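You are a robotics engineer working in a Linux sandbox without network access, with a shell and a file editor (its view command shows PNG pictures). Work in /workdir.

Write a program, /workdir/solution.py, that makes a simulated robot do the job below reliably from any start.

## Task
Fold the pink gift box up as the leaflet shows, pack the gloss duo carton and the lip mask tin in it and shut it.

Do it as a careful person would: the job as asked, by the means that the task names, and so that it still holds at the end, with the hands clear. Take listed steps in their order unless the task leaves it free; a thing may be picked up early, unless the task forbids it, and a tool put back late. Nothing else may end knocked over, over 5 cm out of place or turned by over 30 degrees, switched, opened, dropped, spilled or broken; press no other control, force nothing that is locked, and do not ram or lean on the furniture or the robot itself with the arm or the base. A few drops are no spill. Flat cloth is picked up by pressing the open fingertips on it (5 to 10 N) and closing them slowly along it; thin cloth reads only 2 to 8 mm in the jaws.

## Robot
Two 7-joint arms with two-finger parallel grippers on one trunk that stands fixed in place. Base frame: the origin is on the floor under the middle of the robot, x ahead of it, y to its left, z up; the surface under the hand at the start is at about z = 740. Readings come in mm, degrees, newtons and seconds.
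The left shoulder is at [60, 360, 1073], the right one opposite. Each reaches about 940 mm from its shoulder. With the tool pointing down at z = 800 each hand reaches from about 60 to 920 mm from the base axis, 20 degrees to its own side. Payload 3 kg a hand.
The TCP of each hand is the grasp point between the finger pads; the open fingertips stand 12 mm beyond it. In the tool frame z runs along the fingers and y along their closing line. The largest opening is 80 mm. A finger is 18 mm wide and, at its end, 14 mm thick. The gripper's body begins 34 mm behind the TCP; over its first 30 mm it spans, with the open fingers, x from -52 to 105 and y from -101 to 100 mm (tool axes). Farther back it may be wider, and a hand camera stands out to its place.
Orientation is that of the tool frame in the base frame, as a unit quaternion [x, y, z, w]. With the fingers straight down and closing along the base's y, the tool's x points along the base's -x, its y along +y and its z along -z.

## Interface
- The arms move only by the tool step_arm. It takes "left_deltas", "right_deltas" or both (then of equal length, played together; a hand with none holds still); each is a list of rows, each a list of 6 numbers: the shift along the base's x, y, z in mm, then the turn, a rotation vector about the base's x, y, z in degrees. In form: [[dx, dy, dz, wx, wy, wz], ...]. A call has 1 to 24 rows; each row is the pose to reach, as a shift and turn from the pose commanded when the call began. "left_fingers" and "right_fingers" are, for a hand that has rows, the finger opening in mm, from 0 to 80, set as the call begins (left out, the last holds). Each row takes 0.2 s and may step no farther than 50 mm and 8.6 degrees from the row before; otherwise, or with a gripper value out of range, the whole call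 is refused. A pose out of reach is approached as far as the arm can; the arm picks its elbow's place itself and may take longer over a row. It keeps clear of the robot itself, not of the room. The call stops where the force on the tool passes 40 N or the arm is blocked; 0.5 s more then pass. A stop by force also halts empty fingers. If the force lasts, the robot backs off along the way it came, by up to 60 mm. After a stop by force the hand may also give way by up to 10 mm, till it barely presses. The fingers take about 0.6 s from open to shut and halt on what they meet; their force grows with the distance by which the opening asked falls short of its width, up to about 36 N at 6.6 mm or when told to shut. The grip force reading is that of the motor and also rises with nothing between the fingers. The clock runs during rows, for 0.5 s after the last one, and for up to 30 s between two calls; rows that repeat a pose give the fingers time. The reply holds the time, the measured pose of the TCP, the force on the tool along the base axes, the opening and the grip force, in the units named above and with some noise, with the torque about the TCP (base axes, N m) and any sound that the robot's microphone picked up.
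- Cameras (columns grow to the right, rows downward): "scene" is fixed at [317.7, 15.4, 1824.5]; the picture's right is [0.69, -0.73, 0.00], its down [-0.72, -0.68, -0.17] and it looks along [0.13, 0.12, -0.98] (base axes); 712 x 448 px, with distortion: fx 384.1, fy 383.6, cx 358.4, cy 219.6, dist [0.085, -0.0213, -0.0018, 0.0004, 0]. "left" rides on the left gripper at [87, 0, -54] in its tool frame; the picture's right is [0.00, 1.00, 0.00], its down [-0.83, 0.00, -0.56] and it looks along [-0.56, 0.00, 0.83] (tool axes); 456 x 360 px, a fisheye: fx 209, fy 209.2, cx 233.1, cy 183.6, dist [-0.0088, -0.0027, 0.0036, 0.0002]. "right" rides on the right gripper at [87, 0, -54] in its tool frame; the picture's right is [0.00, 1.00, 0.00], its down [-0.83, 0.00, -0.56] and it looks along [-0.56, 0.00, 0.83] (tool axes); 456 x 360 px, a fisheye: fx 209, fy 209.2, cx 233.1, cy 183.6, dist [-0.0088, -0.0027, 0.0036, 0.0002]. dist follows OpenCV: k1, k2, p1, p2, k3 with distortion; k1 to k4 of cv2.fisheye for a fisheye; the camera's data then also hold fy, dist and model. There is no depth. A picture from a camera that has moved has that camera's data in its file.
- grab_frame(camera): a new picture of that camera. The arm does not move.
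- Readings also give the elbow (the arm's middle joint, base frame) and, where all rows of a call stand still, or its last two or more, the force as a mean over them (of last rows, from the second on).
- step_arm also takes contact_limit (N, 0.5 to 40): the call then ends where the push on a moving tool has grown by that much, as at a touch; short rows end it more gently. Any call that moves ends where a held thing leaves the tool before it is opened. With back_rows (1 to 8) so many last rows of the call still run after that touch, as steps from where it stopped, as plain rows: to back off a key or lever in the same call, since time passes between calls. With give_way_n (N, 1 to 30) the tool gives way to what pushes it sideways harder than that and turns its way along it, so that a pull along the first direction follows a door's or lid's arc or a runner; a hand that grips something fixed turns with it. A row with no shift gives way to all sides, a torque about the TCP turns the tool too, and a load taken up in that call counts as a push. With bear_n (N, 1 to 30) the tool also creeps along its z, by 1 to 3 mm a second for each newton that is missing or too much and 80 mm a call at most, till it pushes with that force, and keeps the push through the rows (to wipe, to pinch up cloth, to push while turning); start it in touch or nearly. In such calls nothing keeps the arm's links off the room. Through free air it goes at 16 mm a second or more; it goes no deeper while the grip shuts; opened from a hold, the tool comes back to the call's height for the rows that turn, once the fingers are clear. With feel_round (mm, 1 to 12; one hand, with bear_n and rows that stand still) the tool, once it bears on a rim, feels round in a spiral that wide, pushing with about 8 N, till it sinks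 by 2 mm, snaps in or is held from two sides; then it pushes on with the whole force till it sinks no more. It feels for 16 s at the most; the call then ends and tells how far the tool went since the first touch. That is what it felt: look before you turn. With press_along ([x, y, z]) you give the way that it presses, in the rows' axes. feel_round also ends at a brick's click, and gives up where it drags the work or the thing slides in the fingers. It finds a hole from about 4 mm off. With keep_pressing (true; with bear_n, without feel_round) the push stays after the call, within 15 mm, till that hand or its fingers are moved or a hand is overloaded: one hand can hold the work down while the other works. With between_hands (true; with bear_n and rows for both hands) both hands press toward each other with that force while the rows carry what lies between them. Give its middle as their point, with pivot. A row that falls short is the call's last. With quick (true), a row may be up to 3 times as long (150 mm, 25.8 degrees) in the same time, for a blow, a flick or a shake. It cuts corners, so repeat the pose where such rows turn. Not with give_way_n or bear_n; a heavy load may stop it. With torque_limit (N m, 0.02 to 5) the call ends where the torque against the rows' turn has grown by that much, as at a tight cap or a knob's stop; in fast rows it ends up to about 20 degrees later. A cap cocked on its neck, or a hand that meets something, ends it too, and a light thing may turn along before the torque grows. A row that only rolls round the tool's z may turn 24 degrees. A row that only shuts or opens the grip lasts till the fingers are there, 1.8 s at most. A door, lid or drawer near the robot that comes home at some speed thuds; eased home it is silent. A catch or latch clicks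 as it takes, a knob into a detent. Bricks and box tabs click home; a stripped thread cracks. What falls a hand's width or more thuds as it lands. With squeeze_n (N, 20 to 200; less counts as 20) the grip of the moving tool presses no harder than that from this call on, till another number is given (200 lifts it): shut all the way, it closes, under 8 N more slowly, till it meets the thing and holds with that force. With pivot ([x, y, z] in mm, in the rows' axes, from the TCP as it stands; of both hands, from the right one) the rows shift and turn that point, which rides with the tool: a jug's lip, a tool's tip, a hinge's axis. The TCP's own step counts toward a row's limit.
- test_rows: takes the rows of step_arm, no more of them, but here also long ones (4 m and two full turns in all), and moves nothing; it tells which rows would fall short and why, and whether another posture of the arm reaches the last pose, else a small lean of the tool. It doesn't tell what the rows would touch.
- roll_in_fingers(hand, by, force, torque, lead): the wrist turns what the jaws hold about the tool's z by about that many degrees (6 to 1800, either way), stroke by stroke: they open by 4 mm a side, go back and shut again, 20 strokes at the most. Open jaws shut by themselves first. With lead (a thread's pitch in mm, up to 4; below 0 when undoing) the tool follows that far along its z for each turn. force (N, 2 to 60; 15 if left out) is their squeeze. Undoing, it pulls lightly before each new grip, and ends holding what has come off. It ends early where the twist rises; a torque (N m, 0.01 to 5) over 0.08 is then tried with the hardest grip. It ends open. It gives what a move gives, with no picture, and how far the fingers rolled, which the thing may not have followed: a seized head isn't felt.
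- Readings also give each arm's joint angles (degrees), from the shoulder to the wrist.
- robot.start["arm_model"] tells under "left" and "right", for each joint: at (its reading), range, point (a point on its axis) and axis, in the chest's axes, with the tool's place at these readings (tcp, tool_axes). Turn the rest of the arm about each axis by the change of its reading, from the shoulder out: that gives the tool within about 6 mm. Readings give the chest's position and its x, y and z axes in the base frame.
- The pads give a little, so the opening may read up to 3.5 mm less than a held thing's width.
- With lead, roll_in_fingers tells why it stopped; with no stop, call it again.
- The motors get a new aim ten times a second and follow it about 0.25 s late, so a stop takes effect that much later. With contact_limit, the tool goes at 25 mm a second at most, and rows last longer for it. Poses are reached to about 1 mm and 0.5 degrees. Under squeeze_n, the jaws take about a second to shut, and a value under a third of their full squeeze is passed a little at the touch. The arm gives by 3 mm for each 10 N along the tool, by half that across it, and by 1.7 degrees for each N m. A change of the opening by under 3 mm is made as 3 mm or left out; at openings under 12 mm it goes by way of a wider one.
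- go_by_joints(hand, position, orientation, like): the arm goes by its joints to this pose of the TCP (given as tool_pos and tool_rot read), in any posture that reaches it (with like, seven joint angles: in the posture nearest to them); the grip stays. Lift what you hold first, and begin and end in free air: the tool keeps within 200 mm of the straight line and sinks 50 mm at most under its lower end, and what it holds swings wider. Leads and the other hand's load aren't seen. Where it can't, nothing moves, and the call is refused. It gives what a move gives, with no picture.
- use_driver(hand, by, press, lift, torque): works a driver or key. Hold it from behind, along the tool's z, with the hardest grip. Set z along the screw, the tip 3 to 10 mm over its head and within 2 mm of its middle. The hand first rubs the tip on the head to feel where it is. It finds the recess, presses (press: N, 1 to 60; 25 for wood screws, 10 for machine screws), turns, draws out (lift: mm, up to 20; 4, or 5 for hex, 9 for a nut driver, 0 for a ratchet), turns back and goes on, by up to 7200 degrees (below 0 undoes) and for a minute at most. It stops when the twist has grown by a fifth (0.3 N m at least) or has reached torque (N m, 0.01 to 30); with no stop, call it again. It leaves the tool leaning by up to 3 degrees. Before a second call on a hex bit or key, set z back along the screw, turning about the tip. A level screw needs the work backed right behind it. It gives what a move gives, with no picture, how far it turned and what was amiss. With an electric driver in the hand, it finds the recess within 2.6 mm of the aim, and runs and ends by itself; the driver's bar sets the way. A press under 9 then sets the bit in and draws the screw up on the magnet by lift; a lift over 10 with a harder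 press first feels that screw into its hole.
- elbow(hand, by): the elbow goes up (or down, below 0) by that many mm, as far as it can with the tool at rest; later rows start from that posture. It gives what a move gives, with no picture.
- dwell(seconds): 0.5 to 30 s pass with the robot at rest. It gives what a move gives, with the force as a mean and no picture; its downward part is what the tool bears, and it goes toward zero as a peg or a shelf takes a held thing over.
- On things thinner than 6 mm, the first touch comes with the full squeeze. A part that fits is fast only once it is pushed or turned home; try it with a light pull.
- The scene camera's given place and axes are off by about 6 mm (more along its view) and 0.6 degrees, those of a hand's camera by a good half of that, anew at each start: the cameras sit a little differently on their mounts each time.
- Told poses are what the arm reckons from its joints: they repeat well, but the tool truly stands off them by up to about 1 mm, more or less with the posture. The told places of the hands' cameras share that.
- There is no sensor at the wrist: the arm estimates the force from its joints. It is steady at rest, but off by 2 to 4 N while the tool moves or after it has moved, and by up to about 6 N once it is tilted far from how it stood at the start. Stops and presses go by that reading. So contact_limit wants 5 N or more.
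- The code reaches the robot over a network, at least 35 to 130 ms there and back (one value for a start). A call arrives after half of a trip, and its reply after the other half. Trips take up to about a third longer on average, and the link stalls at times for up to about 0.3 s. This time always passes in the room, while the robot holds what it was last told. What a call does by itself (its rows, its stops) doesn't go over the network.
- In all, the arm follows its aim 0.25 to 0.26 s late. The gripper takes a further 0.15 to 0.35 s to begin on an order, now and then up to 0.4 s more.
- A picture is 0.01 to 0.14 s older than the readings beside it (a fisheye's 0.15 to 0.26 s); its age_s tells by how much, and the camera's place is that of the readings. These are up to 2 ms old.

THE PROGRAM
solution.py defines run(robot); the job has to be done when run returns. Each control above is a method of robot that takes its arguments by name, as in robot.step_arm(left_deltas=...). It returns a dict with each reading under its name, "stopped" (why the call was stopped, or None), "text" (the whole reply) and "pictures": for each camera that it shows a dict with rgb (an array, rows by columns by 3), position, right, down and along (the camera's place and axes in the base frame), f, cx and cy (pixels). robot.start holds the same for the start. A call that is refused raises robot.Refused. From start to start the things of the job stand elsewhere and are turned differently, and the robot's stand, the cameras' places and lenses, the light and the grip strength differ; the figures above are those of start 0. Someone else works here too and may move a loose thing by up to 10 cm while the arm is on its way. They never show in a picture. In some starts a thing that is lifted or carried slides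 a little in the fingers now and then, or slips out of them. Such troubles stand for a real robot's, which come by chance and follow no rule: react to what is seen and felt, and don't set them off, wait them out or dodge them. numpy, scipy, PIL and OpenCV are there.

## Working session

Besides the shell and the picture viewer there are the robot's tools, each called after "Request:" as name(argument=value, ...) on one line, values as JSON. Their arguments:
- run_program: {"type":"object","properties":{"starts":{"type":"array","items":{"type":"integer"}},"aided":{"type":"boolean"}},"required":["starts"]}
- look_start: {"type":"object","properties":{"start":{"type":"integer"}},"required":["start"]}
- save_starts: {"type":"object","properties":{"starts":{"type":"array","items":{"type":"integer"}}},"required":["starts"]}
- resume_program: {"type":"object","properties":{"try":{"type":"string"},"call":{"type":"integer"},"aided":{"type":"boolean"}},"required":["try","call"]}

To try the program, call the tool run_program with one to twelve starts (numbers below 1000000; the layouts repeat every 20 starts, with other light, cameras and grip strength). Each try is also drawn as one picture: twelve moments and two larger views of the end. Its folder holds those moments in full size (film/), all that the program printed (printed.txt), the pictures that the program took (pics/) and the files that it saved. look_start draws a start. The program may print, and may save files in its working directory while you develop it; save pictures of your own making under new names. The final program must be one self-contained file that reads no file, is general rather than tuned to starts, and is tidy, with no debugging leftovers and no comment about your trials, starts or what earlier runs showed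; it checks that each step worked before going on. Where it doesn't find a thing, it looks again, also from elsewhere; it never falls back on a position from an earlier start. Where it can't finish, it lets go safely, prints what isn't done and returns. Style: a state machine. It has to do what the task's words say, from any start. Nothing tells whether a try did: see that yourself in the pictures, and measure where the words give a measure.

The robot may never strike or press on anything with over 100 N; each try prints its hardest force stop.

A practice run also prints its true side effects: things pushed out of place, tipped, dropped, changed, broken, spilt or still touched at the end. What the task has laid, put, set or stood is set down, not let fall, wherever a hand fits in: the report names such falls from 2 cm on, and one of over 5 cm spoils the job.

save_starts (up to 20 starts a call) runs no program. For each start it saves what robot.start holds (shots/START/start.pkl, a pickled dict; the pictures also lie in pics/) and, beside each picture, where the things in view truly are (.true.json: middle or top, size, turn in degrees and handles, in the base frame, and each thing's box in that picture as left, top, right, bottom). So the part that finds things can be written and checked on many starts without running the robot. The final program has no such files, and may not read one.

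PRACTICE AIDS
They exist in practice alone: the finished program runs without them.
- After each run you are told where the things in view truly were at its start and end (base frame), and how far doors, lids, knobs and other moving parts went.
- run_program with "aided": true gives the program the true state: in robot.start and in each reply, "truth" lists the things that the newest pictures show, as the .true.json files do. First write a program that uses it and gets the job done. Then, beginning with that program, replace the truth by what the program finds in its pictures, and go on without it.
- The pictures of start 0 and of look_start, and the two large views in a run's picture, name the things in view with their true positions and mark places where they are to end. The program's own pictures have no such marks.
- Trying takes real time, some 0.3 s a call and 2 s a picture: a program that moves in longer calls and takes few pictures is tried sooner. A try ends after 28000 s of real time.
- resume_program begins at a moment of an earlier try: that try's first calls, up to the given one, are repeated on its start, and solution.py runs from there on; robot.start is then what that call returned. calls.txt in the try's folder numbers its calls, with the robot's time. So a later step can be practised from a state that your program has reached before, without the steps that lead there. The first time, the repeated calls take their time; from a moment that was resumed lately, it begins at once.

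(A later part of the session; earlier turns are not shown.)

```bash
cd /workdir; cat src/e_arms.py src/f_bench.py
```

```text
# ---------------------------------------------------------------- the arms

MOST_ROWS = 24
FINGERTIP = 12.0
CAMERA_PLACE, CAMERA_TILT = np.array([87.0, 0.0, -54.0]), 34.2

Pose = namedtuple("Pose", "position rotation")


def oriented(z, x):
    return Rotation.from_matrix(np.column_stack([x, np.cross(z, x), z]))


STRAIGHT_DOWN = oriented(-UP, (-1, 0, 0))


def camera_at(eye, ahead, tilt):
    """The tool pose that has the camera look down from the eye, tilted ahead, where the fingers are."""
    ahead, tilt = np.asarray(ahead, float), tilt - CAMERA_TILT
    rotation = oriented(ahead * sin(tilt) - UP * cos(tilt), -ahead * cos(tilt) - UP * sin(tilt))
    return Pose(eye - rotation.apply(CAMERA_PLACE), rotation)


def shifted(pose, shift):
    return Pose(pose.position + shift, pose.rotation)


def difference(start, goal):
    """The shift and the turn from one pose to another, as step_arm takes them."""
    return np.r_[goal.position - start.position, (goal.rotation * start.rotation.inv()).as_rotvec(degrees=True)].tolist()


def rows_along(start, way, step, twist):
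    rows = []
    for goal in way:
        shift, spin = np.reshape(difference(start, goal), (2, 3))
        count = math.ceil(max(1, np.linalg.norm(shift) / step, np.linalg.norm(spin) / twist))
        rows += [Pose(start.position + k * shift, Rotation.from_rotvec(k * spin, degrees=True) * start.rotation)
                 for k in np.linspace(0, 1, count + 1)[1:]]
        start = goal
    return rows


class Arms:
    """Moves the hands along lists of poses and keeps the latest readings."""

    def __init__(self, robot):
        self.robot, self.reply = robot, robot.start
        self.errors = dict.fromkeys(HANDS, 0.0)
        self.aims = {hand: self.pose(hand) for hand in HANDS}
        self.clicks = 0
        self.carrying = None

    def pose(self, hand):
        return Pose(np.add(self.reply[f"{hand}_tool_pos"], self.errors[hand]), Rotation.from_quat(self.reply[f"{hand}_tool_rot"]))

    def opening(self, hand):
        return self.reply[f"{hand}_gripper_width"]

    def grips(self, hand):
        return self.opening(hand) > 1.5 and self.reply[f"{hand}_grasp_force"] > 6

    def force(self, hand):
        return np.array(self.reply[f"{hand}_force"], float)

    def take_bearings(self, hands):
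        """Reckon the next moves from where these hands stand."""
        self.aims.update({hand: self.pose(hand) for hand in hands})

    def picture(self, hand):
        return self.robot.grab_frame(camera=hand)["pictures"][hand]

    def call(self, control, **arguments):
        try:
            self.reply = getattr(self.robot, control)(**arguments)
        except self.robot.Refused as refusal:
            raise Trouble(f"{control} was refused: {refusal}") from refusal
        self.clicks += self.reply["text"].count("click")

    def move(self, ways, fingers=None, step=40, twist=7.5, settle=0, leeway=12, **options):
        """Play each hand's way, all together. Only a move with a contact_limit may end early, at a touch."""
        rows = {hand: rows_along(self.aims[hand], way, step, twist) for hand, way in ways.items()}
        count = max(map(len, rows.values())) + settle
        rows = {hand: (poses + poses[-1:] * count)[:count] for hand, poses in rows.items()}
        deltas = {f"{hand}_deltas": [difference(self.aims[hand], pose) for pose in poses[:MOST_ROWS]] for hand, poses in rows.items()}
        self.call("step_arm", **deltas, **{f"{hand}_fingers": width for hand, width in (fingers or {}).items()}, **options)
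        done, stop = min(count, MOST_ROWS), self.reply["stopped"]
        if stop:
            rows = {hand: rows.get(hand, [self.aims[hand]] * count) for hand in HANDS}
            self.take_bearings(HANDS)
            if "contact_limit" in options and "left the tool" not in stop:
                return
            if self.carrying or "left the tool" not in stop:
                raise Trouble(f"the arm {stop}")
            done = min(int(re.search(r"\d+", stop).group()), count) - 1
        else:
            self.aims.update({hand: poses[done - 1] for hand, poses in rows.items()})
            short = [hand for hand in rows if f"{hand} hand out of reach" in self.reply["text"]]
            self.take_bearings(rows if "bear_n" in options else short)
            if any(np.linalg.norm(self.aims[hand].position - rows[hand][done - 1].position) > leeway for hand in short):
                raise Trouble("a pose is out of reach")
        if done < count:
            self.move({hand: poses[done:] for hand, poses in rows.items()}, None, 45, 8, 0, leeway, **options)

    def touches(self, hand, pose, force, step):
        """Feel toward a pose. Returns whether something was met on the way."""
        self.move({hand: [pose]}, step=step, settle=1, contact_limit=force)
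        return bool(self.reply["stopped"])

    def set_fingers(self, hand, opening, settle=5):
        self.move({hand: [self.aims[hand]]}, {hand: opening}, settle=settle)
        return self.opening(hand)

    def lift(self, hand, height=80):
        self.move({hand: [shifted(self.aims[hand], UP * z) for z in (10, height)]})

    def unwind(self, hand):
        """If the arm has run a joint to its end, lift the hand clear and bring it back to the posture it started in."""
        start, angles = self.robot.start, self.reply[f"{hand}_joint angles"]
        if abs(np.transpose(start["arm_model"][hand]["range"]) - angles).min() < 2:
            self.move({hand: [shifted(self.aims[hand], UP * max(0, TABLE_Z + 300 - self.aims[hand].position[2]))]}, leeway=150)
            self.call("go_by_joints", hand=hand, position=list(start[f"{hand}_tool_pos"]),
                      orientation=list(start[f"{hand}_tool_rot"]), like=list(start[f"{hand}_joint angles"]))
            self.take_bearings([hand])

    def wait(self, seconds):
        self.call("dwell", seconds=seconds)


# ---------------------------------------------------------------- looking at the box and handling it

Good = namedtuple("Good", "name find hand length width offset heading")
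GOODS = (Good("gloss duo carton", find_carton, "left", CARTON_LENGTH, CARTON_WIDTH, 27, -90),
         Good("lip mask tin", find_tin, "right", TIN_WIDTH, TIN_WIDTH, 42, 0))
GRIP_HEIGHT = 5.0
MOST_SLIDES = 4
VANTAGES = ((30, 260), (-20, 340), (80, 320))


class Bench:
    """What the robot knows of the table, and the hand movements that the job is made of."""

    def __init__(self, robot):
        self.arms = Arms(robot)
        self.mounts = {hand: np.zeros(len(MOUNT_SPREAD)) for hand in HANDS}
        self.front, self.rear = HANDS
        self.box = Box(0, 0, 90)
        self.station = None
        self.expected = {}
        self.places = {}
        self.wary = True
        self.grasp, self.slides = None, 0

    def end_of(self, hand):
        return 1 if hand == self.front else -1

    def fingertips_at(self, point, along, camera_side, spot):
        axes = self.box.axes
        return Pose(self.box.world(point) - axes @ (spot + FINGERTIP * along), oriented(axes @ along, axes @ camera_side))

    def abreast(self, hand, point, lean=35, roll=0, top=-9, far=0):
        """Fingers side by side across the box, the hand leaning to its own end with the camera on top.

        The point is met by the spot of the fingertips that lies so far to the top and the far side."""
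        end = self.end_of(hand)
        along, camera_side, across = turn((0, 1, 0), roll).apply(
            [(0, -end * sin(lean), -cos(lean)), (0, -end * cos(lean), sin(lean)), (1, 0, 0)])
        return self.fingertips_at(point, along, camera_side, top * camera_side + far * across)

    def in_line(self, point, lean=0, ahead=0):
        """One finger ahead of the other along the box, the hand leaning toward the front."""
        along, across = turn((1, 0, 0), -lean).apply([(0, 0, -1), (0, 1, 0)])
        return self.fingertips_at(point, along, np.array([-1.0, 0, 0]), ahead * across)

    def way_to(self, hand, goal):
        """A way to the goal that passes over all of the box, and takes a wide turn by the middle of the wrist's range."""
        clear = TABLE_Z + self.box.height() + 65
        first, last = (shifted(pose, UP * max(0, clear - pose.position[2])) for pose in (self.arms.aims[hand], goal))
        is_wide = np.linalg.norm(difference(first, last)[3:]) > 130
        return [first] + [Pose((first.position + last.position) / 2, STRAIGHT_DOWN)] * int(is_wide) + [last, goal]

    def look(self, hands=HANDS):
        state = {hand: (*self.arms.pose(hand), self.arms.opening(hand)) for hand in HANDS}
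        return [View(hand, self.arms.picture(hand), state, self.mounts[hand]) for hand in hands]

    def track(self, views, expected=None, thorough=False):
        """Bring the box's pose and the expected folds up to date. Returns whether the box was made out."""
        found = follow_box(self.box, views, expected or {}, thorough)
        self.box = found or self.box
        return bool(found)

    def confirm(self, hands=HANDS, expected=None):
        """Look from where these hands are, to make sure that the box is still about where it was.

        If they see too little of it, the step is broken off for a better look, but only once."""
        before = self.box
        if not self.track(self.look(hands), expected) and self.wary:
            self.wary = False
            raise Trouble("the box is not to be made out")
        if self.box.offset_from(before).max() > 15:
            raise Trouble("the box has moved")

    def inspect(self):
        """Look at the box with both hands, if need be from several places, and measure the folds being worked on."""
        folds = {**self.box.folds, **self.expected}
        eyes = {self.front: 100 if folds["top"] > 45 > folds["front"] + 25 else 170, self.rear: -400 if folds["back"] > 20 else -240}
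        for u, z in VANTAGES:
            goals = {hand: camera_at(self.box.world((u, v, z)), self.end_of(hand) * self.box.axes[:, 1], -11) for hand, v in eyes.items()}
            self.arms.move({hand: self.way_to(hand, goal) for hand, goal in goals.items()}, dict.fromkeys(HANDS, 80), settle=1, leeway=150)
            if self.track(self.look(), self.expected, thorough=True):
                self.expected = {}
                return
        raise Trouble("the box is not to be made out from anywhere")

    def hover(self, goals, fingers):
        """Bring hands to their goals over the box, and see that it has not moved meanwhile."""
        self.arms.move({hand: [goal] for hand, goal in goals.items()}, fingers, settle=2)
        self.arms.take_bearings(goals)
        self.confirm()

    def press(self, hand, pose_at, force):
        """Bear down with this force on what lies at height 0 of pose_at(height)."""
        self.arms.move({hand: [pose_at(5)]})
        idle, height = min(self.arms.force(hand)[2], 3), 0.7 - force / 5
        for _ in range(5):
            self.arms.move({hand: [pose_at(height)]}, step=3, settle=1)
            missing = force - (self.arms.force(hand)[2] - idle)
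            if missing < 2.5:
                break
            height -= missing / 4
        if missing > force / 2:
            raise Trouble("the hand finds nothing to bear on")

    def hold(self, hand, u, v, force=24, lean=42, opening=60):
        """Keep a flat part of the card down on the table with the fingertips."""
        def pose_at(height):
            return self.abreast(hand, (u, v, 2 * HALF_CARD + height), lean)

        self.hover({hand: pose_at(75)}, {hand: opening})
        self.press(hand, pose_at, force)
        self.confirm()

    def drag(self):
        """Slide the box to its station under the fingertips of both hands, which slip and so go a little farther."""
        marks = {self.front: -138, self.rear: -300} if self.box.height() > 10 else {self.front: 60, self.rear: -180}

        def fingertips(hand, box, height):
            outward, lean = self.end_of(hand) * self.station.axes[:, 1], 20 if hand == self.front else 40
            along, camera_side = -outward * sin(lean) - UP * cos(lean), -outward * cos(lean) + UP * sin(lean)
            point = box.world((0, marks[hand], 2 * HALF_CARD + height))
            return Pose(point - FINGERTIP * along + 9 * camera_side, oriented(along, camera_side))

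        self.hover({hand: fingertips(hand, self.box, 70) for hand in HANDS}, dict.fromkeys(HANDS, 0))
        self.arms.move({hand: [fingertips(hand, self.box, 6)] for hand in HANDS}, step=20, settle=1)
        self.arms.move({hand: [fingertips(hand, self.box, 0)] for hand in HANDS}, step=2)
        change = self.station.pose - self.box.pose
        change[2] = wrap(change[2])
        steps = np.linspace(0, 1, 2 + int(np.linalg.norm(change * (1, 1, 4)) / 4))
        between = [Box(*(self.box.pose + k * change), self.box.folds) for k in np.r_[0, 0, steps][:, None] * (1.2, 1.1, 1.5)]
        self.arms.move({hand: [fingertips(hand, box, 0) for box in between] for hand in HANDS}, bear_n=8, press_along=[0, 0, -1])
        self.box.pose += change

    def break_flanks(self, flanks, v, hinge, length):
        """Push in on the edges of flat flanks and lift them, which breaks their creases.

        Two opposite flanks are pushed against each other, a single one against a holding hand."""
        def along(stops):
            return {hand: [self.abreast(hand, (e * u, v + e * (28 + apart), z), 40, e * roll, far=e * 40) for u, z, roll, apart in stops]
                    for hand, e in pushers.items()}

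        arms, edge = self.arms, hinge + length
        pushers = {self.front if e == FAR else self.rear: e for _, e in flanks}
        for holder in set(HANDS) - set(pushers):
            self.hold(holder, self.end_of(holder) * 62, v + self.end_of(holder) * 28, 28, 40, 0)
        self.hover({hand: way[0] for hand, way in along([(edge + 13, 100, 3, 30)]).items()}, dict.fromkeys(pushers, 80))
        arms.move(along([(edge + 9, 8, 3, 0)]))
        arms.move(along([(edge + 5, -1, 3, 0)]), step=2, settle=1)
        arms.move(along([(edge - 7, -1.5, 3, 0), (edge - 7, -1.5, 3, 0), (edge - 9, 4, -2, 0)]), step=1.5, settle=2)
        arms.move(along([(hinge - 11 + length * cos(a), length * sin(a), -2, 0) for a in range(10, 45, 5)]), step=5, settle=1)
        arms.move(along([(edge + 4, length * sin(40), 0, 0), (edge + 10, 70, 0, 20)]), step=10)

    def fold_over(self, hand, pose_at, hinge, length, slope, angle):
        """Get a finger under a raised panel, stand it up and hold it past upright so that it sets.

        pose_at(x, z) puts the finger's pad at x, measured outward, and height z."""
        reach, rising = length - 11, []
        for a in range(20, 91, 10):
            z = min(max(5, length * sin(a) - 10), reach)
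            slant = (length * sin(a) - z) * math.tan(math.radians(min(slope, 90 - a)))
            rising.append(pose_at(hinge + length * cos(a) - slant - 2 + 4 * sin(a), z))
        over = [pose_at(hinge + reach * cos(a) + 2 * sin(a), reach * sin(a) + 2 - 2 * cos(a)) for a in np.linspace(100, angle, 6)]
        self.arms.move({hand: [pose_at(hinge + length + 10, 75)]}, {hand: 60})
        self.arms.move({hand: [pose_at(hinge + length + 8, 5)]})
        self.arms.move({hand: rising}, step=5, settle=1)
        self.arms.move({hand: over}, step=8)
        self.arms.wait(4)
        self.arms.move({hand: over[::-1] + [pose_at(hinge + 10, reach), pose_at(hinge + 24, reach)]}, step=8)
        self.arms.move({hand: [pose_at(hinge + 24, 75)]}, step=20)

    def fold_flank(self, e, v, hinge, length, angle):
        self.fold_over(self.rear, lambda u, z: self.abreast(self.rear, (e * u, v, z), 35, e * 12, far=e * 30),
                       hinge, length, 12, angle)

    def fold_ear(self, hand, e, start, angle):
        """Sweep the outer finger round a corner of the floor, so that the ear there turns inward.

        It pushes low down, or the side wall would lean in and jam the ear on the card below."""
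        def pose_at(a, off=10.5, above=0):
            point = 91 - 43 * sin(a) + off * cos(a), EAR_HINGE + 43 * cos(a) + off * sin(a), np.interp(a, [90, 140], [11, 24]) + above
            return self.abreast(hand, np.multiply(point, (e, self.end_of(hand), 1)), 30, top=0, far=e * 27)

        over = [pose_at(a) for a in np.linspace(100, angle, 6)]
        self.arms.move({hand: [pose_at(start, 26, 75), pose_at(start, 26)]}, {hand: 40})
        self.arms.move({hand: [pose_at(a) for a in np.arange(start, 95, 10)] + over}, step=10)
        self.arms.wait(4)
        self.arms.move({hand: over[::-1] + [pose_at(90), pose_at(80), pose_at(70), pose_at(70, above=75)]}, step=15)

    def straighten_side(self, hand, e):
        """Folding an ear bends its side wall outward; push the wall back till the ear meets the floor."""
        stops = (124, 75), (124, 38), (104, 39), (117, 42), (119, 75)
        way = [self.abreast(hand, (e * u, self.end_of(hand) * 50, z), 30, top=0) for u, z in stops]
        self.arms.move({hand: way[:2]}, {hand: 0})
        self.arms.move({hand: way[2:3]}, step=5, settle=3)
        self.arms.move({hand: way[3:]}, step=15)

    def tray_grip(self, angle):
        """The front hand's pose on the front wall when the tray's rear is tipped up by this angle."""
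        return self.in_line((0, END_HINGE - 3.5 + 28 * sin(angle), 28 + min(angle, 1)), angle)

    def grip_tray(self):
        self.hover({self.front: self.in_line((0, 78, 100))}, {self.front: 40})
        self.arms.move({self.front: [self.tray_grip(0)]}, step=15)
        if not 4 < self.arms.set_fingers(self.front, 0) < 16:
            raise Trouble("the front wall is not between the fingers")

    def draw_tray(self):
        """Draw the box to its station by its front wall."""
        self.grip_tray()
        self.box.pose = self.station.pose.copy()
        self.arms.move({self.front: [shifted(self.arms.aims[self.front], UP), self.tray_grip(2)]}, step=15, twist=2)
        self.arms.move({self.front: [self.tray_grip(0)]})
        self.arms.set_fingers(self.front, 40)

    def slip_under_lid(self, u, v, opening):
        """Tip the tray up by its front wall, slide the rear fingers under the lid's end and set it down."""
        arms, front, rear = self.arms, self.front, self.rear
        self.grip_tray()
        arms.move({front: [self.tray_grip(7)]}, twist=2)
        nose = [self.abreast(rear, (u, *point), 42, top=9) for point in ((-336, 100), (-336, 15), (v, 14))]
        arms.move({rear: nose[:2]}, {rear: opening}, step=25)
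        blocked = not arms.grips(front) or arms.touches(rear, nose[2], 8, step=5)
        arms.move({front: [self.tray_grip(0)]}, twist=2)
        if blocked:
            raise Trouble("the fingers do not get under the lid")

    def under_lid(self, angle):
        """The rear fingers under the lid while it swings up with the back wall."""
        point = 0, -END_HINGE - 185 * cos(angle) - HALF_CARD * sin(angle), 185 * sin(angle) - max(0, 14 - angle / 3)
        return self.abreast(self.rear, point, np.interp(angle, [8, 22], [46, 62]), top=9)

    def behind_lid(self, angle, above=0):
        return shifted(self.under_lid(angle), self.box.axes @ (0, -85, above))

    def steady_front(self):
        """Keep the tray down with the fingers laid nearly flat across the top of its front wall."""
        def pose_at(height):
            return self.abreast(self.front, (0, 68, WALL - 0.5 + height), 82)

        self.arms.move({self.front: [self.abreast(self.front, (0, 110, 130), 30)]}, {self.front: 60})
        self.hover({self.front: pose_at(40)}, {self.front: 60})
        self.press(self.front, pose_at, 22)

    def straddle(self, b):
        """The rear fingers astride the lid's crease, one behind the back wall, one on the lid at b from upright."""
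        gap = HALF_CARD - 1.5 * cos(b) + 12.5 * sin(b)
        return self.in_line((0, -83, 33), b - 90 - math.degrees(math.asin(gap / 80)), ahead=-40)

    def lower_lid(self):
        """Push the back wall upright at its top, so that the wings clear the ears, and bring the lid part way down."""
        def knuckle(v, z, lean=18):
            return self.in_line((0, v, z), -lean, ahead=54)

        arms, rear, b = self.arms, self.rear, min(57, self.box.folds["lid"] + 10)
        arms.move({rear: [knuckle(-230, 210), knuckle(-175, 48)]}, {rear: 80})
        arms.move({rear: [knuckle(-115, 46), knuckle(-88, 49)]}, step=8, settle=1)
        arms.move({rear: [knuckle(-83 + 60 * sin(b), WALL + 1 + 60 * cos(b), 36)]}, step=8, settle=1)
        arms.move({rear: [self.straddle(b) for b in (57, 62, 66)]}, step=8, settle=1)
        self.box.folds.update(back=51, lid=48)

    def tuck_flap(self):
        """Push the flap's edge in with the flat ends of the fingers, and give way as it sinks past the front wall."""
        def ends(v, z, lean=82):
            return self.abreast(front, (0, v, z), lean, top=0)

        arms, front, rear = self.arms, self.front, self.rear
        arms.move({front: [shifted(arms.aims[front], 8 * UP), ends(116, 70, 75), ends(120, 110, 60)]}, step=12, twist=5)
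        arms.move({rear: [self.straddle(70)]}, step=5, settle=2)
        held = Box(*self.box.pose, {**self.box.folds, "back": 90, "lid": 69})
        if fit(held, self.look(), ["lid", "flap"]) > 0.6:
            self.box.pose = held.pose
        idle = arms.force(rear)[2]
        arms.move({rear: [self.straddle(70)], front: [ends(102, 102)]}, step=10, twist=5)
        arms.move({front: [ends(92, 85), ends(85, 74)]}, step=4, settle=1)
        arms.move({front: [ends(75, 66), ends(66.5, 63)]}, step=4, settle=1)
        for stops in (((72, 66.5, 61), (74, 66.5, 59), (76, 67, 58), (78, 68, 58), (80, 69, 58)),
                      ((82, 71, 58), (83, 74, 58), (84, 78, 58), (84, 84, 60))):
            arms.move({rear: [self.straddle(b) for b, _, _ in stops], front: [ends(v, z) for _, v, z in stops]}, step=15, settle=1)
        arms.move({front: [ends(110, 66), ends(125, 90, 55)]}, step=10)
        if arms.force(rear)[2] > idle + 7:
            raise Trouble("the lid does not go down freely")

    def over_good(self, place, height):
        """Fingers down, astride a good that lies along the place's heading with its underside at this height."""
        return Pose(np.r_[place.centre, TABLE_Z + height + GRIP_HEIGHT + FINGERTIP],
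                    oriented(-UP, (-cos(place.heading), -sin(place.heading), 0)))

    def find_good(self, good):
        """Look for a good from over where it was last seen, then from farther up and around."""
        arms, hand = self.arms, good.hand
        last = self.places.get(good.name, np.array([500.0, 350.0 if hand == "left" else -300.0]))
        for dx, dy, z in ((-60, 0, 240), (-80, 60, 400), (-80, -120, 420), (-20, 150, 420)):
            goal = camera_at(np.r_[last + (dx, dy), TABLE_Z + z], (1, 0, 0), 25)
            arms.move({hand: self.way_to(hand, goal)}, {hand: 80}, settle=1, leeway=150)
            place = good.find(self.look([hand])[0])
            if place:
                self.places[good.name] = place.centre
                return place
        raise Trouble(f"the {good.name} is not to be seen")

    def lies_clear(self, good, place):
        """Whether a good lies in the tray where neither the wings nor the flap will come down on it."""
        slant = 0 if place.heading is None else place.heading - self.box.pose[2]
        reach = np.abs([[sin(slant), cos(slant)], [cos(slant), sin(slant)]]) @ (good.length / 2, good.width / 2)
        return (abs(self.box.local(np.r_[place.centre, TABLE_Z])[:2] + (0, 4)) + reach < (84, 72)).all()

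    def pick(self, good, place, opening=80, heading=0):
        """Grip a good, with the hand turned as little from the heading as may be, and lift it a little."""
        arms, hand = self.arms, good.hand
        for _ in range(4):
            aim = Place(place.centre, heading + wrap((place.heading or 0) - heading, 180))
            arms.move({hand: [self.over_good(aim, 70)]}, {hand: 80}, settle=1)
            place = good.find(self.look([hand])[0])
            if not place:
                raise Trouble(f"the {good.name} is no longer under the hand")
            self.places[good.name] = place.centre
            if np.linalg.norm(place.centre - aim.centre) < 10:
                break
        place = Place(place.centre, aim.heading + wrap((place.heading or 0) - aim.heading, 180))
        arms.move({hand: [self.over_good(place, WALL)]}, {hand: opening}, step=15)
        if arms.touches(hand, self.over_good(place, 0), 10, step=5):
            raise Trouble(f"the fingers do not pass round the {good.name}")
        if abs(arms.set_fingers(hand, 0, settle=8) - good.width + 2) > 5:
            raise Trouble(f"the {good.name} is not between the fingers")
        arms.carrying, self.grasp = good, self.print_between_fingers(hand)
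        arms.move({hand: [shifted(arms.aims[hand], UP * 14)]}, step=6)

    def print_between_fingers(self, hand):
        """The middle of a held good's top as the hand's camera shows it, by the millimetre and freed of shading."""
        view, (position, rotation) = self.look([hand])[0], self.arms.pose(hand)
        top = grid(np.arange(-22, 23), np.arange(-20, 21), [GRIP_HEIGHT + FINGERTIP - GOOD_HEIGHT])[:, :, 0]
        light = view.at(view.light, position + top @ rotation.as_matrix().T)
        return cv2.GaussianBlur(light, (0, 0), 0.8) - cv2.GaussianBlur(light, (0, 0), 3)

    def check_grasp(self, good):
        """Make sure that a good still sits in the fingers as it did when it was gripped."""
        likeness = cv2.matchTemplate(self.print_between_fingers(good.hand), self.grasp[7:-7, 3:-3], cv2.TM_CCOEFF_NORMED).max()
        if likeness < 0.6 and self.slides < MOST_SLIDES:
            self.slides += 1
            raise Trouble(f"the {good.name} has slid in the fingers")

    def carry(self, good, stops):
        """Carry the held good through stops, each a place and the height of its underside."""
        for place, height in stops:
            try:
                self.arms.move({good.hand: [self.over_good(place, height)]}, step=25, twist=6)
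            finally:
                self.places[good.name] = self.arms.pose(good.hand).position[:2]
            if not self.arms.grips(good.hand):
                raise Trouble(f"the {good.name} has slipped out")

    def set_down(self, good, floor=0):
        """Lower the held good till it stands on something, and let it go."""
        arms, hand = self.arms, good.hand
        position, rotation = arms.aims[hand]
        arms.carrying = None
        if arms.grips(hand):
            arms.touches(hand, Pose(np.r_[position[:2], TABLE_Z + floor + GRIP_HEIGHT + FINGERTIP - 2], rotation), 6, step=4)
        arms.set_fingers(hand, good.width + 9)
        arms.lift(hand, 90)

    def let_go(self):
        """Put down what is carried, open what grips, and back both hands out along their fingers."""
        arms = self.arms
        arms.take_bearings(HANDS)
        if arms.carrying:
            self.set_down(arms.carrying)
        for hand in filter(arms.grips, HANDS):
            arms.set_fingers(hand, min(80, arms.opening(hand) + 25))
        arms.move({hand: [shifted(aim, aim.rotation.apply((0, 0, -50)))] for hand, aim in arms.aims.items()}, step=10, leeway=60)
```

```bash
cd /workdir; cat src/g_job.py; cat dev.py; cat exp.py | head -80
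```

```text
# ---------------------------------------------------------------- the job

EDGE_MARGIN = 158.0
LEAFLET_MARGIN = 212.0
WORKROOM = 335.0
SURVEYS = ((370, 290, -250), (300, 150, -380), (440, 420, -120), (330, 330, -200))
MOST_TRIES = 5
MOST_TROUBLES = 25


class Job(Bench):
    """The state machine. Each state sees whether its step is done; if so it names the next state,
    if not it does the step, looks at the result and names itself."""

    def __init__(self, robot):
        super().__init__(robot)
        self.step = self.survey
        self.tries = Counter()
        self.locked = False
        self.packed = []

    def begin(self, step, expected=(), most=MOST_TRIES):
        """Count a try at a step, and note which folds it should change. Returns the number of earlier tries."""
        self.step = step
        if self.astray():
            raise Trouble("the box is away from its station")
        self.expected = dict(expected)
        self.tries[step.__name__] += 1
        self.wary |= self.tries[step.__name__] == 1
        if self.tries[step.__name__] > most:
            raise GiveUp(f"it did not come about in {most} tries")
        return self.tries[step.__name__] - 1

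    def survey(self):
        """Find the blank, the goods and the free part of the table, and set the cameras right on the blank."""
        x, *ys = SURVEYS[self.begin(self.survey)]
        self.arms.move({hand: [camera_at((x, y, TABLE_Z + 440), (1, 0, 0), 15)] for hand, y in zip(HANDS, ys)},
                       dict.fromkeys(HANDS, 0), settle=2, leeway=150)
        views = self.look()
        edge, self.box = find_table_edge(views), Box(500, 0, 90)
        if edge is None or find_box(self.box, views) < 0.35:
            raise Trouble("the table's edge or the blank is not to be seen")
        for good in GOODS:
            place = good.find(views[HANDS.index(good.hand)])
            if place:
                self.places[good.name] = place.centre
        x, y, _ = self.box.world((0, (INNER_EDGE + FLAP_EDGE) / 2, 0))
        for dx, dy, z, sideways, tilt in (-150, 180, 265, 0, 25), (-70, 200, 150, 0, 20), (30, 230, 165, 1, 0), (30, 250, 265, 1, -11):
            ways = {hand: [camera_at((max(x + dx, 360), y + e * dy, TABLE_Z + z), (1 - sideways, e * sideways, 0), tilt)]
                    for hand, e in zip(HANDS, (1, -1))}
            self.arms.move(ways, dict.fromkeys(HANDS, 80), settle=2, leeway=150)
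            views += self.look()
        if refine(self.box, views, reaches=(10, 6, 3, 2.5, 2.5), mounts=self.mounts) < 0.85:
            raise Trouble("the pictures of the blank do not agree")
        self.arms.errors = {hand: np.r_[mount[6:], 0] for hand, mount in self.mounts.items()}
        self.arms.take_bearings(HANDS)
        self.choose_station(edge, find_leaflet_foot(views, edge[:, 0].mean() + 290))
        return self.clear_goods

    def choose_station(self, edge, foot):
        """Where the blank is best folded: square to the table, clear of the robot and of the leaflet."""
        facing = 1 if self.box.axes[1, 1] > 0 else -1
        self.front, self.rear = HANDS[::facing]
        nearest = edge[abs(edge[:, 1]) < 300, 0].max() + EDGE_MARGIN
        farthest = nearest if foot is None else foot[abs(foot[:, 1]) < 200, 0].min(initial=np.inf) - LEAFLET_MARGIN
        self.station = Box(max(nearest, min(farthest, 520)), 30 * facing, 90 * facing)

    def clear_goods(self):
        """Set the goods out of the room that the hands need."""
        self.begin(self.clear_goods, most=8)
        for good in GOODS:
            place = self.find_good(good)
            end, v = self.end_of(good.hand), self.station.local(np.r_[place.centre, TABLE_Z])[1]
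            if end * v < WORKROOM + good.width / 2 + (good.length - good.width) / 2 * abs(sin(place.heading or 0)):
                spot = self.station.world((15, end * (WORKROOM + good.width / 2 + 15), 0))
                self.pick(good, place)
                self.carry(good, [(Place(spot[:2], 0), 14)])
                self.set_down(good)
                return self.clear_goods
        self.inspect()
        return self.at_station(self.start_sides)

    def at_station(self, step, shift=(0, 0)):
        """Go on with a step once the box is at its station, which moves by the shift."""
        self.station.pose[:2] = self.station.world((*shift, 0))[:2]
        self.step = step
        return self.move_box

    def move_box(self):
        if (self.box.offset_from(self.station) < np.add((6, 13), 1.5 * self.tries["move_box"])).all():
            self.tries["move_box"] = 0
            return self.step
        self.tries["move_box"] += 1
        if self.tries["move_box"] > 2 * MOST_TRIES:
            raise GiveUp("the box does not follow the fingers")
        if self.locked:
            self.draw_tray()
        else:
            self.drag()
        self.inspect()
        return self.move_box

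    def start_sides(self):
        flat = self.box.short_of(10, SIDES)
        if not flat:
            return self.fold_sides
        self.begin(self.start_sides, dict.fromkeys(flat, 20))
        self.break_flanks(flat, 0, 91, 46)
        self.inspect()
        return self.start_sides

    def fold_sides(self):
        low = self.box.short_of(76, SIDES)
        if not low:
            return self.fold_back_ears
        again = self.begin(self.fold_sides, dict.fromkeys(low, 83))
        self.hold(self.front, 0, 114, 18)
        for _, e in low[::-1]:
            self.fold_flank(e, 10, 91, 46, 157 + 5 * again)
        self.inspect()
        return self.fold_sides

    def fold_ears(self, step, ears, hand, holder):
        again = self.begin(step, dict.fromkeys(ears + SIDES, 85))
        self.hold(holder, 0, 114 if holder == self.front else -122)
        for kind, e in ears:
            self.fold_ear(hand, e, max(0, self.box.folds[kind, e] - 5), 155 + 5 * again)
        for e in (NEAR, FAR):
            self.straighten_side(hand, e)
        self.inspect()
        return step

    def fold_back_ears(self):
        ears = self.box.short_of(70, BACK_EARS)
        return self.fold_ears(self.fold_back_ears, ears, self.rear, self.front) if ears else self.fold_front_ears

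    def fold_front_ears(self):
        ears = self.box.short_of(70, FRONT_EARS)
        return self.fold_ears(self.fold_front_ears, ears, self.front, self.rear) if ears else self.start_roll

    def start_roll(self):
        """Break the crease at the front wall's top: one finger pushes in on the blank's end and lifts it,
        while the other at first keeps the front wall down."""
        def pad(v, z, lean):
            return self.in_line((0, v, z), lean, ahead=40)

        if self.box.folds["top"] > 9:
            return self.crease_roll
        again = self.begin(self.start_roll, {"front": 0, "top": 17, "inner": 3})
        arms, front, edge = self.arms, self.front, 178
        self.hold(self.rear, 0, -122)
        arc = [pad(120 - again + a / 18 + 48 * cos(a), 48 * sin(a), max(-2, a / 2 - 12)) for a in range(10, 56, 5)]
        arms.move({front: [pad(edge + 10, 80, 3), pad(edge + 8, 10, 3)]}, {front: 80})
        arms.move({front: [pad(edge + 5, -1, 3)]}, step=2, settle=1)
        arms.move({front: [pad(edge - 7 - again, -1, 3)]}, step=1.5, settle=1)
        arms.move({front: [pad(edge - 9 - again, 4, -2)]}, step=1.5, settle=1)
        arms.move({front: arc}, step=5, settle=5)
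        arms.move({front: [pad(edge + 4, 34, 18), pad(edge + 15, 80, 10)]}, step=10)
        self.inspect()
        return self.start_roll

    def crease_roll(self):
        """Fold the inner wall back over the front wall, so that it stays standing."""
        if self.box.folds["top"] > 62:
            return self.raise_front
        again = self.begin(self.crease_roll, {"front": 0, "top": 77, "inner": 4})
        self.hold(self.rear, 0, -122)
        self.fold_over(self.front, lambda v, z: self.in_line((0, v, z), 15, ahead=30), 129, 50, 15, 150 + 5 * again)
        self.inspect()
        return self.crease_roll

    def raise_front(self):
        """Take the standing inner wall between the fingers and carry the front wall up by it."""
        def grip(front, inner, push=0, beyond=13):
            reach = 45 - push
            point = 0, END_HINGE + reach * cos(front) + beyond * cos(inner - 3), 1.5 + reach * sin(front) + beyond * sin(inner - 3)
            return self.in_line(point, 90 - inner)

        if self.box.folds["front"] > 30:
            return self.lock_front
        self.begin(self.raise_front, {"front": 44, "top": 65})
        arms, front = self.arms, self.front
        self.hold(self.rear, 0, -122)
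        arms.move({front: [grip(0, 83, beyond=65)]}, {front: 50})
        arms.move({front: [grip(0, 83)]}, step=10)
        if arms.set_fingers(front, 0) > 8:
            raise Trouble("the fingers do not close on the inner wall")
        arms.move({front: [grip(0, 83, 7)]}, step=2, settle=1)
        arms.move({front: [grip(a, min(83 + a, 118), 7 - a / 15) for a in range(10, 100, 10)]}, step=4, twist=4)
        arms.wait(2)
        arms.set_fingers(front, 80)
        arms.move({front: [self.in_line((0, 90, 75), -15), self.in_line((0, 110, 110))]}, step=15)
        self.inspect()
        return self.raise_front

    def lock_front(self):
        """Push the front wall upright, roll the inner wall over the ears and pinch its tabs home."""
        def pad(v, z, lean, opening):
            return self.in_line((0, v, z), lean, ahead=opening / 2)

        if self.locked:
            self.box.folds.update({"front": 89, "top": 83, "inner": 96, **dict.fromkeys(FRONT_EARS, 90)})
            return self.at_station(self.start_wings, (0, 140))
        self.begin(self.lock_front, {"front": 89, "top": 82, "inner": 97, **dict.fromkeys(SIDES, 89)})
        arms, front = self.arms, self.front
        self.hold(self.rear, 0, -122)
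        arms.move({front: [pad(175, 90, 35, 50), pad(170, 32, 35, 50)]}, {front: 50}, step=20)
        arms.move({front: [pad(84, 32, 35, 50), pad(82, 33, 35, 50)]}, step=5, settle=1)
        arms.move({front: [pad(83, 34, 35, 42)]}, {front: 42}, settle=3)
        arms.move({front: [pad(83, 34, 3, 42), pad(83, 30, 0, 42), pad(83, 20, 0, 42)]}, step=3, twist=3, settle=1)
        arms.move({front: [self.in_line((0, 72, 20))]}, step=3)
        arms.set_fingers(front, 26)
        arms.move({front: [self.in_line((0, 71, 15)), self.in_line((0, 71, 7)), self.in_line((0, 73, 7))]}, step=2, settle=1)
        pinched = arms.set_fingers(front, 0, settle=8)
        for lean in [8, 10] + [12] * 16:
            if arms.clicks < 2:
                rocked = self.in_line((0, 73, 7), lean) if pinched > 10.5 else self.in_line((0, 78, 7), -lean)
                arms.move({front: [rocked]}, {front: 0}, twist=2, settle=2)
                arms.move({front: [self.in_line((0, 77, 7))]}, {front: 0}, twist=2, settle=2)
                pinched = arms.opening(front)
        if pinched > 16:
            self.expected.update(front=52, top=72, inner=40)
        arms.set_fingers(front, 40)
        self.inspect()
        self.locked = arms.clicks >= 2 and self.box.folds["front"] > 82
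        return self.lock_front

    def start_wings(self):
        flat = self.box.short_of(10, WINGS)
        if not flat:
            return self.fold_wings
        self.begin(self.start_wings, dict.fromkeys(flat, 20))
        self.break_flanks(flat, -216, 87, 35)
        self.inspect()
        return self.start_wings

    def fold_wings(self):
        low = self.box.short_of(88, WINGS)
        if not low:
            self.box.folds.update({wing: min(self.box.folds[wing], 96) for wing in WINGS})
            return self.fold_flap
        again = self.begin(self.fold_wings, dict.fromkeys(low, 94))
        self.hold(self.front, 0, -150, 18, 33)
        for _, e in low[::-1]:
            self.fold_flank(e, -240, 87, 35, 172 + 3 * again)
        self.inspect()
        return self.fold_wings

    def fold_flap(self):
        """Crease the flap no farther than upright: its spring is what will hold the lid shut."""
        def nose(v, z):
            return self.abreast(rear, (-30, v, z), 42, top=9)

        def on_lid(height):
            return self.abreast(front, (45, -195, 2 * HALF_CARD + height), 30)

        if self.box.folds["flap"] > 35:
            return self.at_station(self.start_back, (55, 0))
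        again = self.begin(self.fold_flap, {"flap": 52})
        arms, front, rear = self.arms, self.front, self.rear
        self.slip_under_lid(-30, -298 + 2 * again, 0)
        arms.move({front: [arms.aims[front]] * 5 + [shifted(arms.aims[front], 80 * UP)]}, {front: 40})
        arms.move({front: [self.abreast(front, (45, -100, 110), 30), on_lid(70)]}, {front: 0})
        self.press(front, on_lid, 18)
        self.confirm(expected={"flap": 30})
        arms.move({rear: [nose(FLAP_HINGE - 1 - 26 * cos(a) - 2.5 * sin(a), 26 * sin(a)) for a in np.linspace(55, 105, 5)]}, step=5)
        arms.wait(4)
        arms.move({rear: [nose(-305, 26), nose(-320, 80)]}, step=8)
        self.inspect()
        return self.fold_flap

    def start_back(self):
        """Raise the lid part way, short of the arm that holds the tray, so that it stays off the table."""
        if self.box.folds["back"] > 12:
            return self.pack
        self.begin(self.start_back, {"back": 26, "flap": 52})
        arms, rear = self.arms, self.rear
        self.slip_under_lid(0, -268, 40)
        arms.move({rear: [self.under_lid(a) for a in np.linspace(10, 72, 8)]}, step=15)
        arms.wait(5)
        arms.move({rear: [self.under_lid(a) for a in np.linspace(72, 21, 7)] + [self.behind_lid(21)]}, step=20)
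        arms.set_fingers(self.front, 40)
        self.inspect()
        return self.start_back

    def pack(self):
        """Carry each good low over the table to the tray, lift it over the wall and set it down inside."""
        def stops(*points):
            across = wrap(self.box.pose[2] - 90, 180)
            return [(Place(self.box.world((u, v, 0))[:2], across + heading), height) for u, v, heading, height in points]

        waiting = [good for good in GOODS if good.name not in self.packed]
        if not waiting:
            return self.bend_lid
        self.begin(self.pack, most=10)
        good = waiting[0]
        place = self.find_good(good)
        if self.lies_clear(good, place):
            self.packed.append(good.name)
            self.inspect()
            return self.pack
        u, v, _ = self.box.local(np.r_[place.centre, TABLE_Z])
        spot = self.end_of(good.hand) * good.offset, -3, good.heading
        if abs(u) < SIDE_HINGE and abs(v) < END_HINGE:
            self.pick(good, place, good.width + 18, good.heading)
        else:
            self.pick(good, place)
            if good.hand == self.rear and u > -140:
                self.carry(good, stops((-162, -370, 0, 14)))
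            self.carry(good, stops((spot[0], 162, good.heading, 14) if good.hand == self.front else (-162, -3, 0, 14)))
            self.confirm([hand for hand in HANDS if hand != good.hand])
        self.arms.move({good.hand: [shifted(self.arms.aims[good.hand], UP * (WALL + 2))]}, step=25)
        self.check_grasp(good)
        self.carry(good, stops((*spot, WALL + 16), (*spot, 22)))
        self.set_down(good, 2 * HALF_CARD)
        self.inspect()
        return self.pack

    def bend_lid(self):
        """Swing the back wall up against the ears and crease the lid over it."""
        def pushing(b):
            lean = 62 - b / 3
            off = HALF_CARD + 9 * abs(sin(lean - 90 + b))
            return self.abreast(rear, (0, -END_HINGE + 130 * sin(b) - off * cos(b), WALL + 130 * cos(b) + off * sin(b)), lean, top=0)

        if self.box.folds["lid"] > 22:
            return self.shut_lid
        self.begin(self.bend_lid, {"back": 50, "lid": 36})
        arms, rear, start = self.arms, self.rear, self.box.folds["back"] - 5
        self.steady_front()
        arms.move({rear: [self.behind_lid(start, 50), self.behind_lid(start)]}, {rear: 40})
        arms.move({rear: [self.under_lid(a) for a in np.linspace(start, 94, 10)] + [pushing(b) for b in range(12, 67, 6)]}, step=15)
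        arms.wait(3)
        arms.move({rear: [pushing(b) for b in (50, 35, 20, 5, -10)] + [self.abreast(rear, (0, -170, 200), 30)]}, step=20)
        self.inspect()
        return self.bend_lid

    def shut_lid(self):
        """Tuck the flap in, unless it is in already, and press the lid home."""
        def way_off(b):
            return [shifted(self.straddle(b), self.box.axes @ shift) for shift in ((0, -6, 5), (0, -30, 80))]

        folds = self.box.folds
        if folds["back"] > 80 and folds["back"] + folds["lid"] > 172:
            return None
        if folds["lid"] < 22:
            return self.bend_lid
        self.begin(self.shut_lid, {"back": 88, "lid": 94, "flap": 85})
        arms, rear = self.arms, self.rear
        if self.flap_is_in():
            arms.move({rear: way_off(80)[::-1]}, {rear: 80}, step=15)
        else:
            self.steady_front()
            self.lower_lid()
            self.tuck_flap()
        arms.move({rear: [self.straddle(b) for b in (86, 89, 91)]}, step=3, settle=1)
        arms.wait(5)
        arms.move({rear: way_off(91)}, step=15)
        self.inspect()
        return self.shut_lid

    def flap_is_in(self):
        """The lid springs back up unless the flap holds it."""
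        return self.box.folds["back"] + self.box.folds["lid"] > 155

    def astray(self):
        """Whether the box lies too far from its station for the step in hand."""
        if self.step in (self.survey, self.clear_goods) or self.flap_is_in():
            return False
        return (self.box.offset_from(self.station) > (25, 45)).any()

    def recover(self):
        """Let go, look at the box afresh, and take up the step that was cut short."""
        self.let_go()
        for hand in HANDS:
            with suppress(Trouble):
                self.arms.unwind(hand)
        if not self.station:
            return self.survey
        self.inspect()
        return self.move_box if self.astray() else self.step

    def run(self):
        state, troubles = self.step, 0
        while state:
            try:
                state = state()
            except Trouble as trouble:
                print(f"Trouble at '{self.step.__name__}': {trouble}")
                troubles += 1
                if troubles > MOST_TROUBLES:
                    raise GiveUp(str(trouble)) from trouble
                state = self.recover


def run(robot):
    job = Job(robot)
    try:
        job.run()
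    except (GiveUp, ArithmeticError, ValueError, cv2.error) as reason:
        print(f"Not done: '{job.step.__name__}' and the steps after it; {reason}")
        with suppress(Trouble):
            job.let_go()
"""development wrapper: logs truth beside the estimates, stores views and states"""
import pickle, numpy as np, time, traceback
import core as C
np.set_printoptions(precision=1, suppress=True, linewidth=200)
SHORT={'front':'F','top':'T','inner':'I','back':'B','lid':'L','flap':'P','side':'s','front ear':'fe','back ear':'be','wing':'w'}
def I(v): return '('+','.join(str(int(round(x))) for x in v)+')'
def short(c): return SHORT[c] if isinstance(c,str) else SHORT[c[0]]+('n' if c[1]<0 else 'f')
RANGE=np.array([[-164.0, 164.0], [-99.0, 99.0], [-164.0, 164.0], [6.0, 174.0], [-164.0, 164.0], [-33.0, 179.0], [-209.0, 119.0]])
OUT=[]
def say(*a):
    OUT.append(' '.join(map(str,a)))
    if ECHO: print(*a)
ECHO=True
class Proxy:
    def __init__(s,robot,n0=0):
        s.r=robot; s.n=n0; s.start=robot.start; s.Refused=robot.Refused; s.truth={}; s.note(robot.start); s.loud=False; s.last=robot.start; s.joints=[]; s.job=None
    def note(s,r):
        for t in r.get('truth') or []: s.truth[t['name']]=t
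    def __getattr__(s,name):
        f=getattr(s.r,name)
        def g(**k):
            r=f(**k); s.n+=1; s.note(r)
            if name!='grab_frame':
                for h in C.HANDS:
                    q=np.array(r[h+'_joint angles']); rg=RANGE; m=np.minimum(q-rg[:,0],rg[:,1]-q)
                    d=np.linalg.norm(np.subtract(r[h+'_tool_pos'],s.last[h+'_tool_pos'])); de=np.linalg.norm(np.subtract(r[h+'_elbow'],s.last[h+'_elbow']))
                    if (m.min()<3 and d>20) or de>d+150: say(f'   j{s.n} {h[0]}',I(q),f'm{m.min():.0f} elbow {de:.0f} tool {d:.0f}')
                    s.joints.append((s.n,h,q,r[h+'_tool_pos'],r[h+'_elbow'],r[h+'_force']))
                s.last=r
            ex=[l for l in r['text'].split('\n') if not l.startswith(('clock','left_','right_','chest','left joints allow','right joints allow','stops so far','head pan')) and 'as much as was asked' not in l]
            if name=='grab_frame': ex=[l for l in ex if 'heard' in l]
            if ex: say('   #',s.n,[l[:100].replace('; the commanded pose is now the me','') for l in ex])
            if s.loud and name!='grab_frame': s.job.status()
            return r
        return g
def true_box(T):
    b=T['pink gift box']; box=C.Box(*b['centre'][:2],C.wrap(b['yaw']+270))
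    far='left' if box.axes[1,1]>0 else 'right'; near='right' if far=='left' else 'left'
    for c in C.CREASES:
        if isinstance(c,str): n={'front':'front wall','top':'wall top','inner':'inner wall','back':'back wall','lid':'lid','flap':'lid flap'}[c]
        else: n=(far if c[1]>0 else near)+' '+{'wing':'lid wing'}.get(c[0],c[0])
        box.folds[c]=T.get('pink gift box '+n,{}).get('now',0.0)
    return box
class Dev(C.Job):
    watch=(); stop=None; log=None; loud=(); now=None
    def status(s):
        o=f'     {s.arms.robot.n}'
        r=s.arms.robot.last
        for h,t in ((s.front,'F'),(s.rear,'L')):
            if np.abs(np.subtract(r[h+'_tool_pos'],getattr(s,'_p'+h,0))).max()<0.7 and np.abs(np.subtract(r[h+'_force'],getattr(s,'_f'+h,0))).max()<3 and abs(r[h+'_gripper_width']-getattr(s,'_w'+h,0))<1: continue
            setattr(s,'_p'+h,r[h+'_tool_pos']); setattr(s,'_f'+h,r[h+'_force']); setattr(s,'_w'+h,r[h+'_gripper_width'])
            p=np.array(r[h+'_tool_pos'])+C.Rotation.from_quat(r[h+'_tool_rot']).apply([0,0,12])
            o+=f" {t} {I(s.box.local(p))} {I(np.array(r[h+'_force'])@s.box.axes)} w{r[h+'_gripper_width']:.0f} g{r[h+'_grasp_force']:.0f}"
        if s.watch and (not isinstance(s.watch,dict) or s.now in s.watch):
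            P=s.arms.robot; W=s.watch[s.now] if isinstance(s.watch,dict) else s.watch
            for cam in ('scene',s.rear if any(k in str(W) for k in ('back','flap','lid','wing')) else s.front): P.grab_frame(camera=cam)
            tb=true_box(P.truth); o+=' '+' '.join(f'{short(c)}={tb.folds[c]:.0f}' for c in W)+f" {I(s.box.local(tb.origin)[:2])} t{P.truth['pink gift box']['tilt']}"
        say(o)
    def look(s,hands=C.HANDS):
        views=super().look(hands); P=s.arms.robot
        st={h:(s.arms.pose(h)[0],s.arms.pose(h)[1].as_quat(),s.arms.opening(h)) for h in C.HANDS}
        s.log.append(dict(n=P.n,state=s.now,before=(s.box.pose.copy(),dict(s.box.folds)),expected=None,creases=[],mounts=dict(s.mounts),views=[(v.hand,v.picture,st) for v in views],
            goods={g.name:P.truth.get(g.name) for g in C.GOODS}))
        return views
    def track(s,views,expected=None,thorough=False):
        P=s.arms.robot; aided='truth' in P.start; creases=list(expected or ()); rec=s.log[-1]; rec.update(expected=dict(expected or {}),creases=creases)
        if aided: tb=true_box(P.truth); rec['truth']=(tb.pose,tb.folds)
        t=time.process_time(); b0=s.box; ok=super().track(views,expected,thorough); moved=s.box.offset_from(b0).max(); t=time.process_time()-t; (ok or say(f'  {P.n} BLIND')); rec['after']=(s.box.pose.copy(),dict(s.box.folds))
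        slow=f' {t:.0f}s' if t>2.5 or (t>1 and not creases) else ''
        if aided:
            e=s.box.pose-tb.pose; e[2]=C.wrap(e[2])
            if creases or abs(e).max()>2.5 or slow or moved>5: say(f'  {P.n} err{e} moved {moved:.0f}',' '.join(f'{short(c)}={s.box.folds[c]:.0f}/{tb.folds[c]:.0f}' for c in C.CREASES if c in creases or abs(tb.folds[c]-s.box.folds[c])>9)+slow)
        elif creases or moved>5 or slow: say(f'  {P.n} moved {moved:.0f}',' '.join(f'{short(c)}={s.box.folds[c]:.0f}' for c in creases)+slow)
        return ok
    def check_grasp(s,good):
        now=s.print_between_fingers(good.hand); m=C.cv2.matchTemplate(now,s.grasp[7:-7,3:-3],C.cv2.TM_CCOEFF_NORMED); P=s.arms.robot; t=P.truth.get(good.name); p,r=s.arms.pose(good.hand)
        say(f'  {P.n} GRASP {good.name[:3]} {m.max():.2f}',np.subtract(np.unravel_index(m.argmax(),m.shape),(7,3)),r.inv().apply(np.subtract(t['centre'],p)) if t else '')
        s.log[-1]['prints']=(s.grasp,now); super().check_grasp(good)
    def enter(s,state):
        P=s.arms.robot; new=s.now!=state.__name__; s.now=state.__name__; P.loud=s.now in s.loud
        if new: say(f"[{P.n}] t={s.arms.reply['clock']:.0f} {s.now}",I(s.box.pose))
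        d={k:v for k,v in s.__dict__.items() if k not in('arms','log','stop','loud','saved','watch','step')}
        s.saved[P.n]=pickle.dumps((d,{h:(a[0],a[1].as_quat()) for h,a in s.arms.aims.items()},P.truth,s.arms.clicks,s.step.__name__,s.arms.errors))
        if s.stop and s.now in s.stop.split(): raise SystemExit
        try: return state()
        except C.Trouble as e: say(f'!! {P.n} {s.now}: {str(e)[:110]}',[f.lineno for f in traceback.extract_tb(e.__traceback__)][2:]); s.status(); raise
    def run(s,state=None):
        state,troubles=state or s.survey,0
        while state:
            try: state=s.enter(state)
            except C.Trouble as e:
                print(f"Trouble at '{s.step.__name__}': {str(e)[:90]}"); troubles+=1
                if troubles>8: raise C.GiveUp(str(e))
                state=s.recover
def restore(job,P,src,n):
    d,aims,P.truth,job.arms.clicks,step,job.arms.errors=pickle.loads(pickle.load(open(f'/workdir/runs/{src}/states.pkl','rb'))[n])
    job.__dict__.update(d); job.step=getattr(job,step); job.arms.aims={h:C.Pose(p,C.Rotation.from_quat(q)) for h,(p,q) in aims.items()}
def run(robot,stop=None,resume=None,loud=(),cls=Dev,state=None,watch=(),echo=True):
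    global ECHO; ECHO=echo; OUT.clear()
    P=Proxy(robot,resume[1] if resume else 0); job=cls(P); P.job=job
    job.stop,job.loud,job.log,job.saved=stop,loud,[],{}
    first=None; job.watch=watch
    if resume:
        restore(job,P,*resume); first=getattr(job,state or job.now); job.now=None
    try: job.run(first); print('DONE',P.n)
    except SystemExit: pass
    except Exception as e: print(P.n,repr(e)[:200],[(f.name,f.lineno) for f in traceback.extract_tb(e.__traceback__)][-4:]); job.status()
    finally:
        pickle.dump(job.saved,open('states.pkl','wb')); pickle.dump(job.log,open('looks.pkl','wb')); pickle.dump(P.joints,open('joints.pkl','wb')); open('log.txt','w').write('\n'.join(OUT)+'\n')
import dev, numpy as np, pickle
from core import *
class X(dev.Dev):
    def tell(self,hand,tag):
        P=self.arms.robot; P.grab_frame(camera='scene'); P.grab_frame(camera=hand); t=dev.true_box(P.truth); r=P.last
        p=np.array(r[hand+'_tool_pos'])+Rotation.from_quat(r[hand+'_tool_rot']).apply([0,0,12])
        return f"{tag}:sf{t.folds['side',1]:.1f} sn{t.folds['side',-1]:.1f} {dev.I(t.local(p))} {dev.I(np.array(r[hand+'_force'])@self.box.axes)} t{P.truth['pink gift box']['tilt']}"
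    def straighten_side(self, hand, e):
        stops = (124, 75), (124, 38), (104, 39), (117, 42), (119, 75)
        way = [self.abreast(hand, (e * u, self.end_of(hand) * 50, z), 30, top=0) for u, z in stops]
        self.arms.move({hand: way[:2]}, {hand: 0}); a=self.tell(hand,'down')
        self.arms.move({hand: way[2:3]}, step=5, settle=3); b=self.tell(hand,'in')
        self.arms.move({hand: way[3:4]}, step=15); c=self.tell(hand,'out')
        self.arms.move({hand: way[4:]}, step=15); print(e,a,b,c,self.tell(hand,'up'))
```

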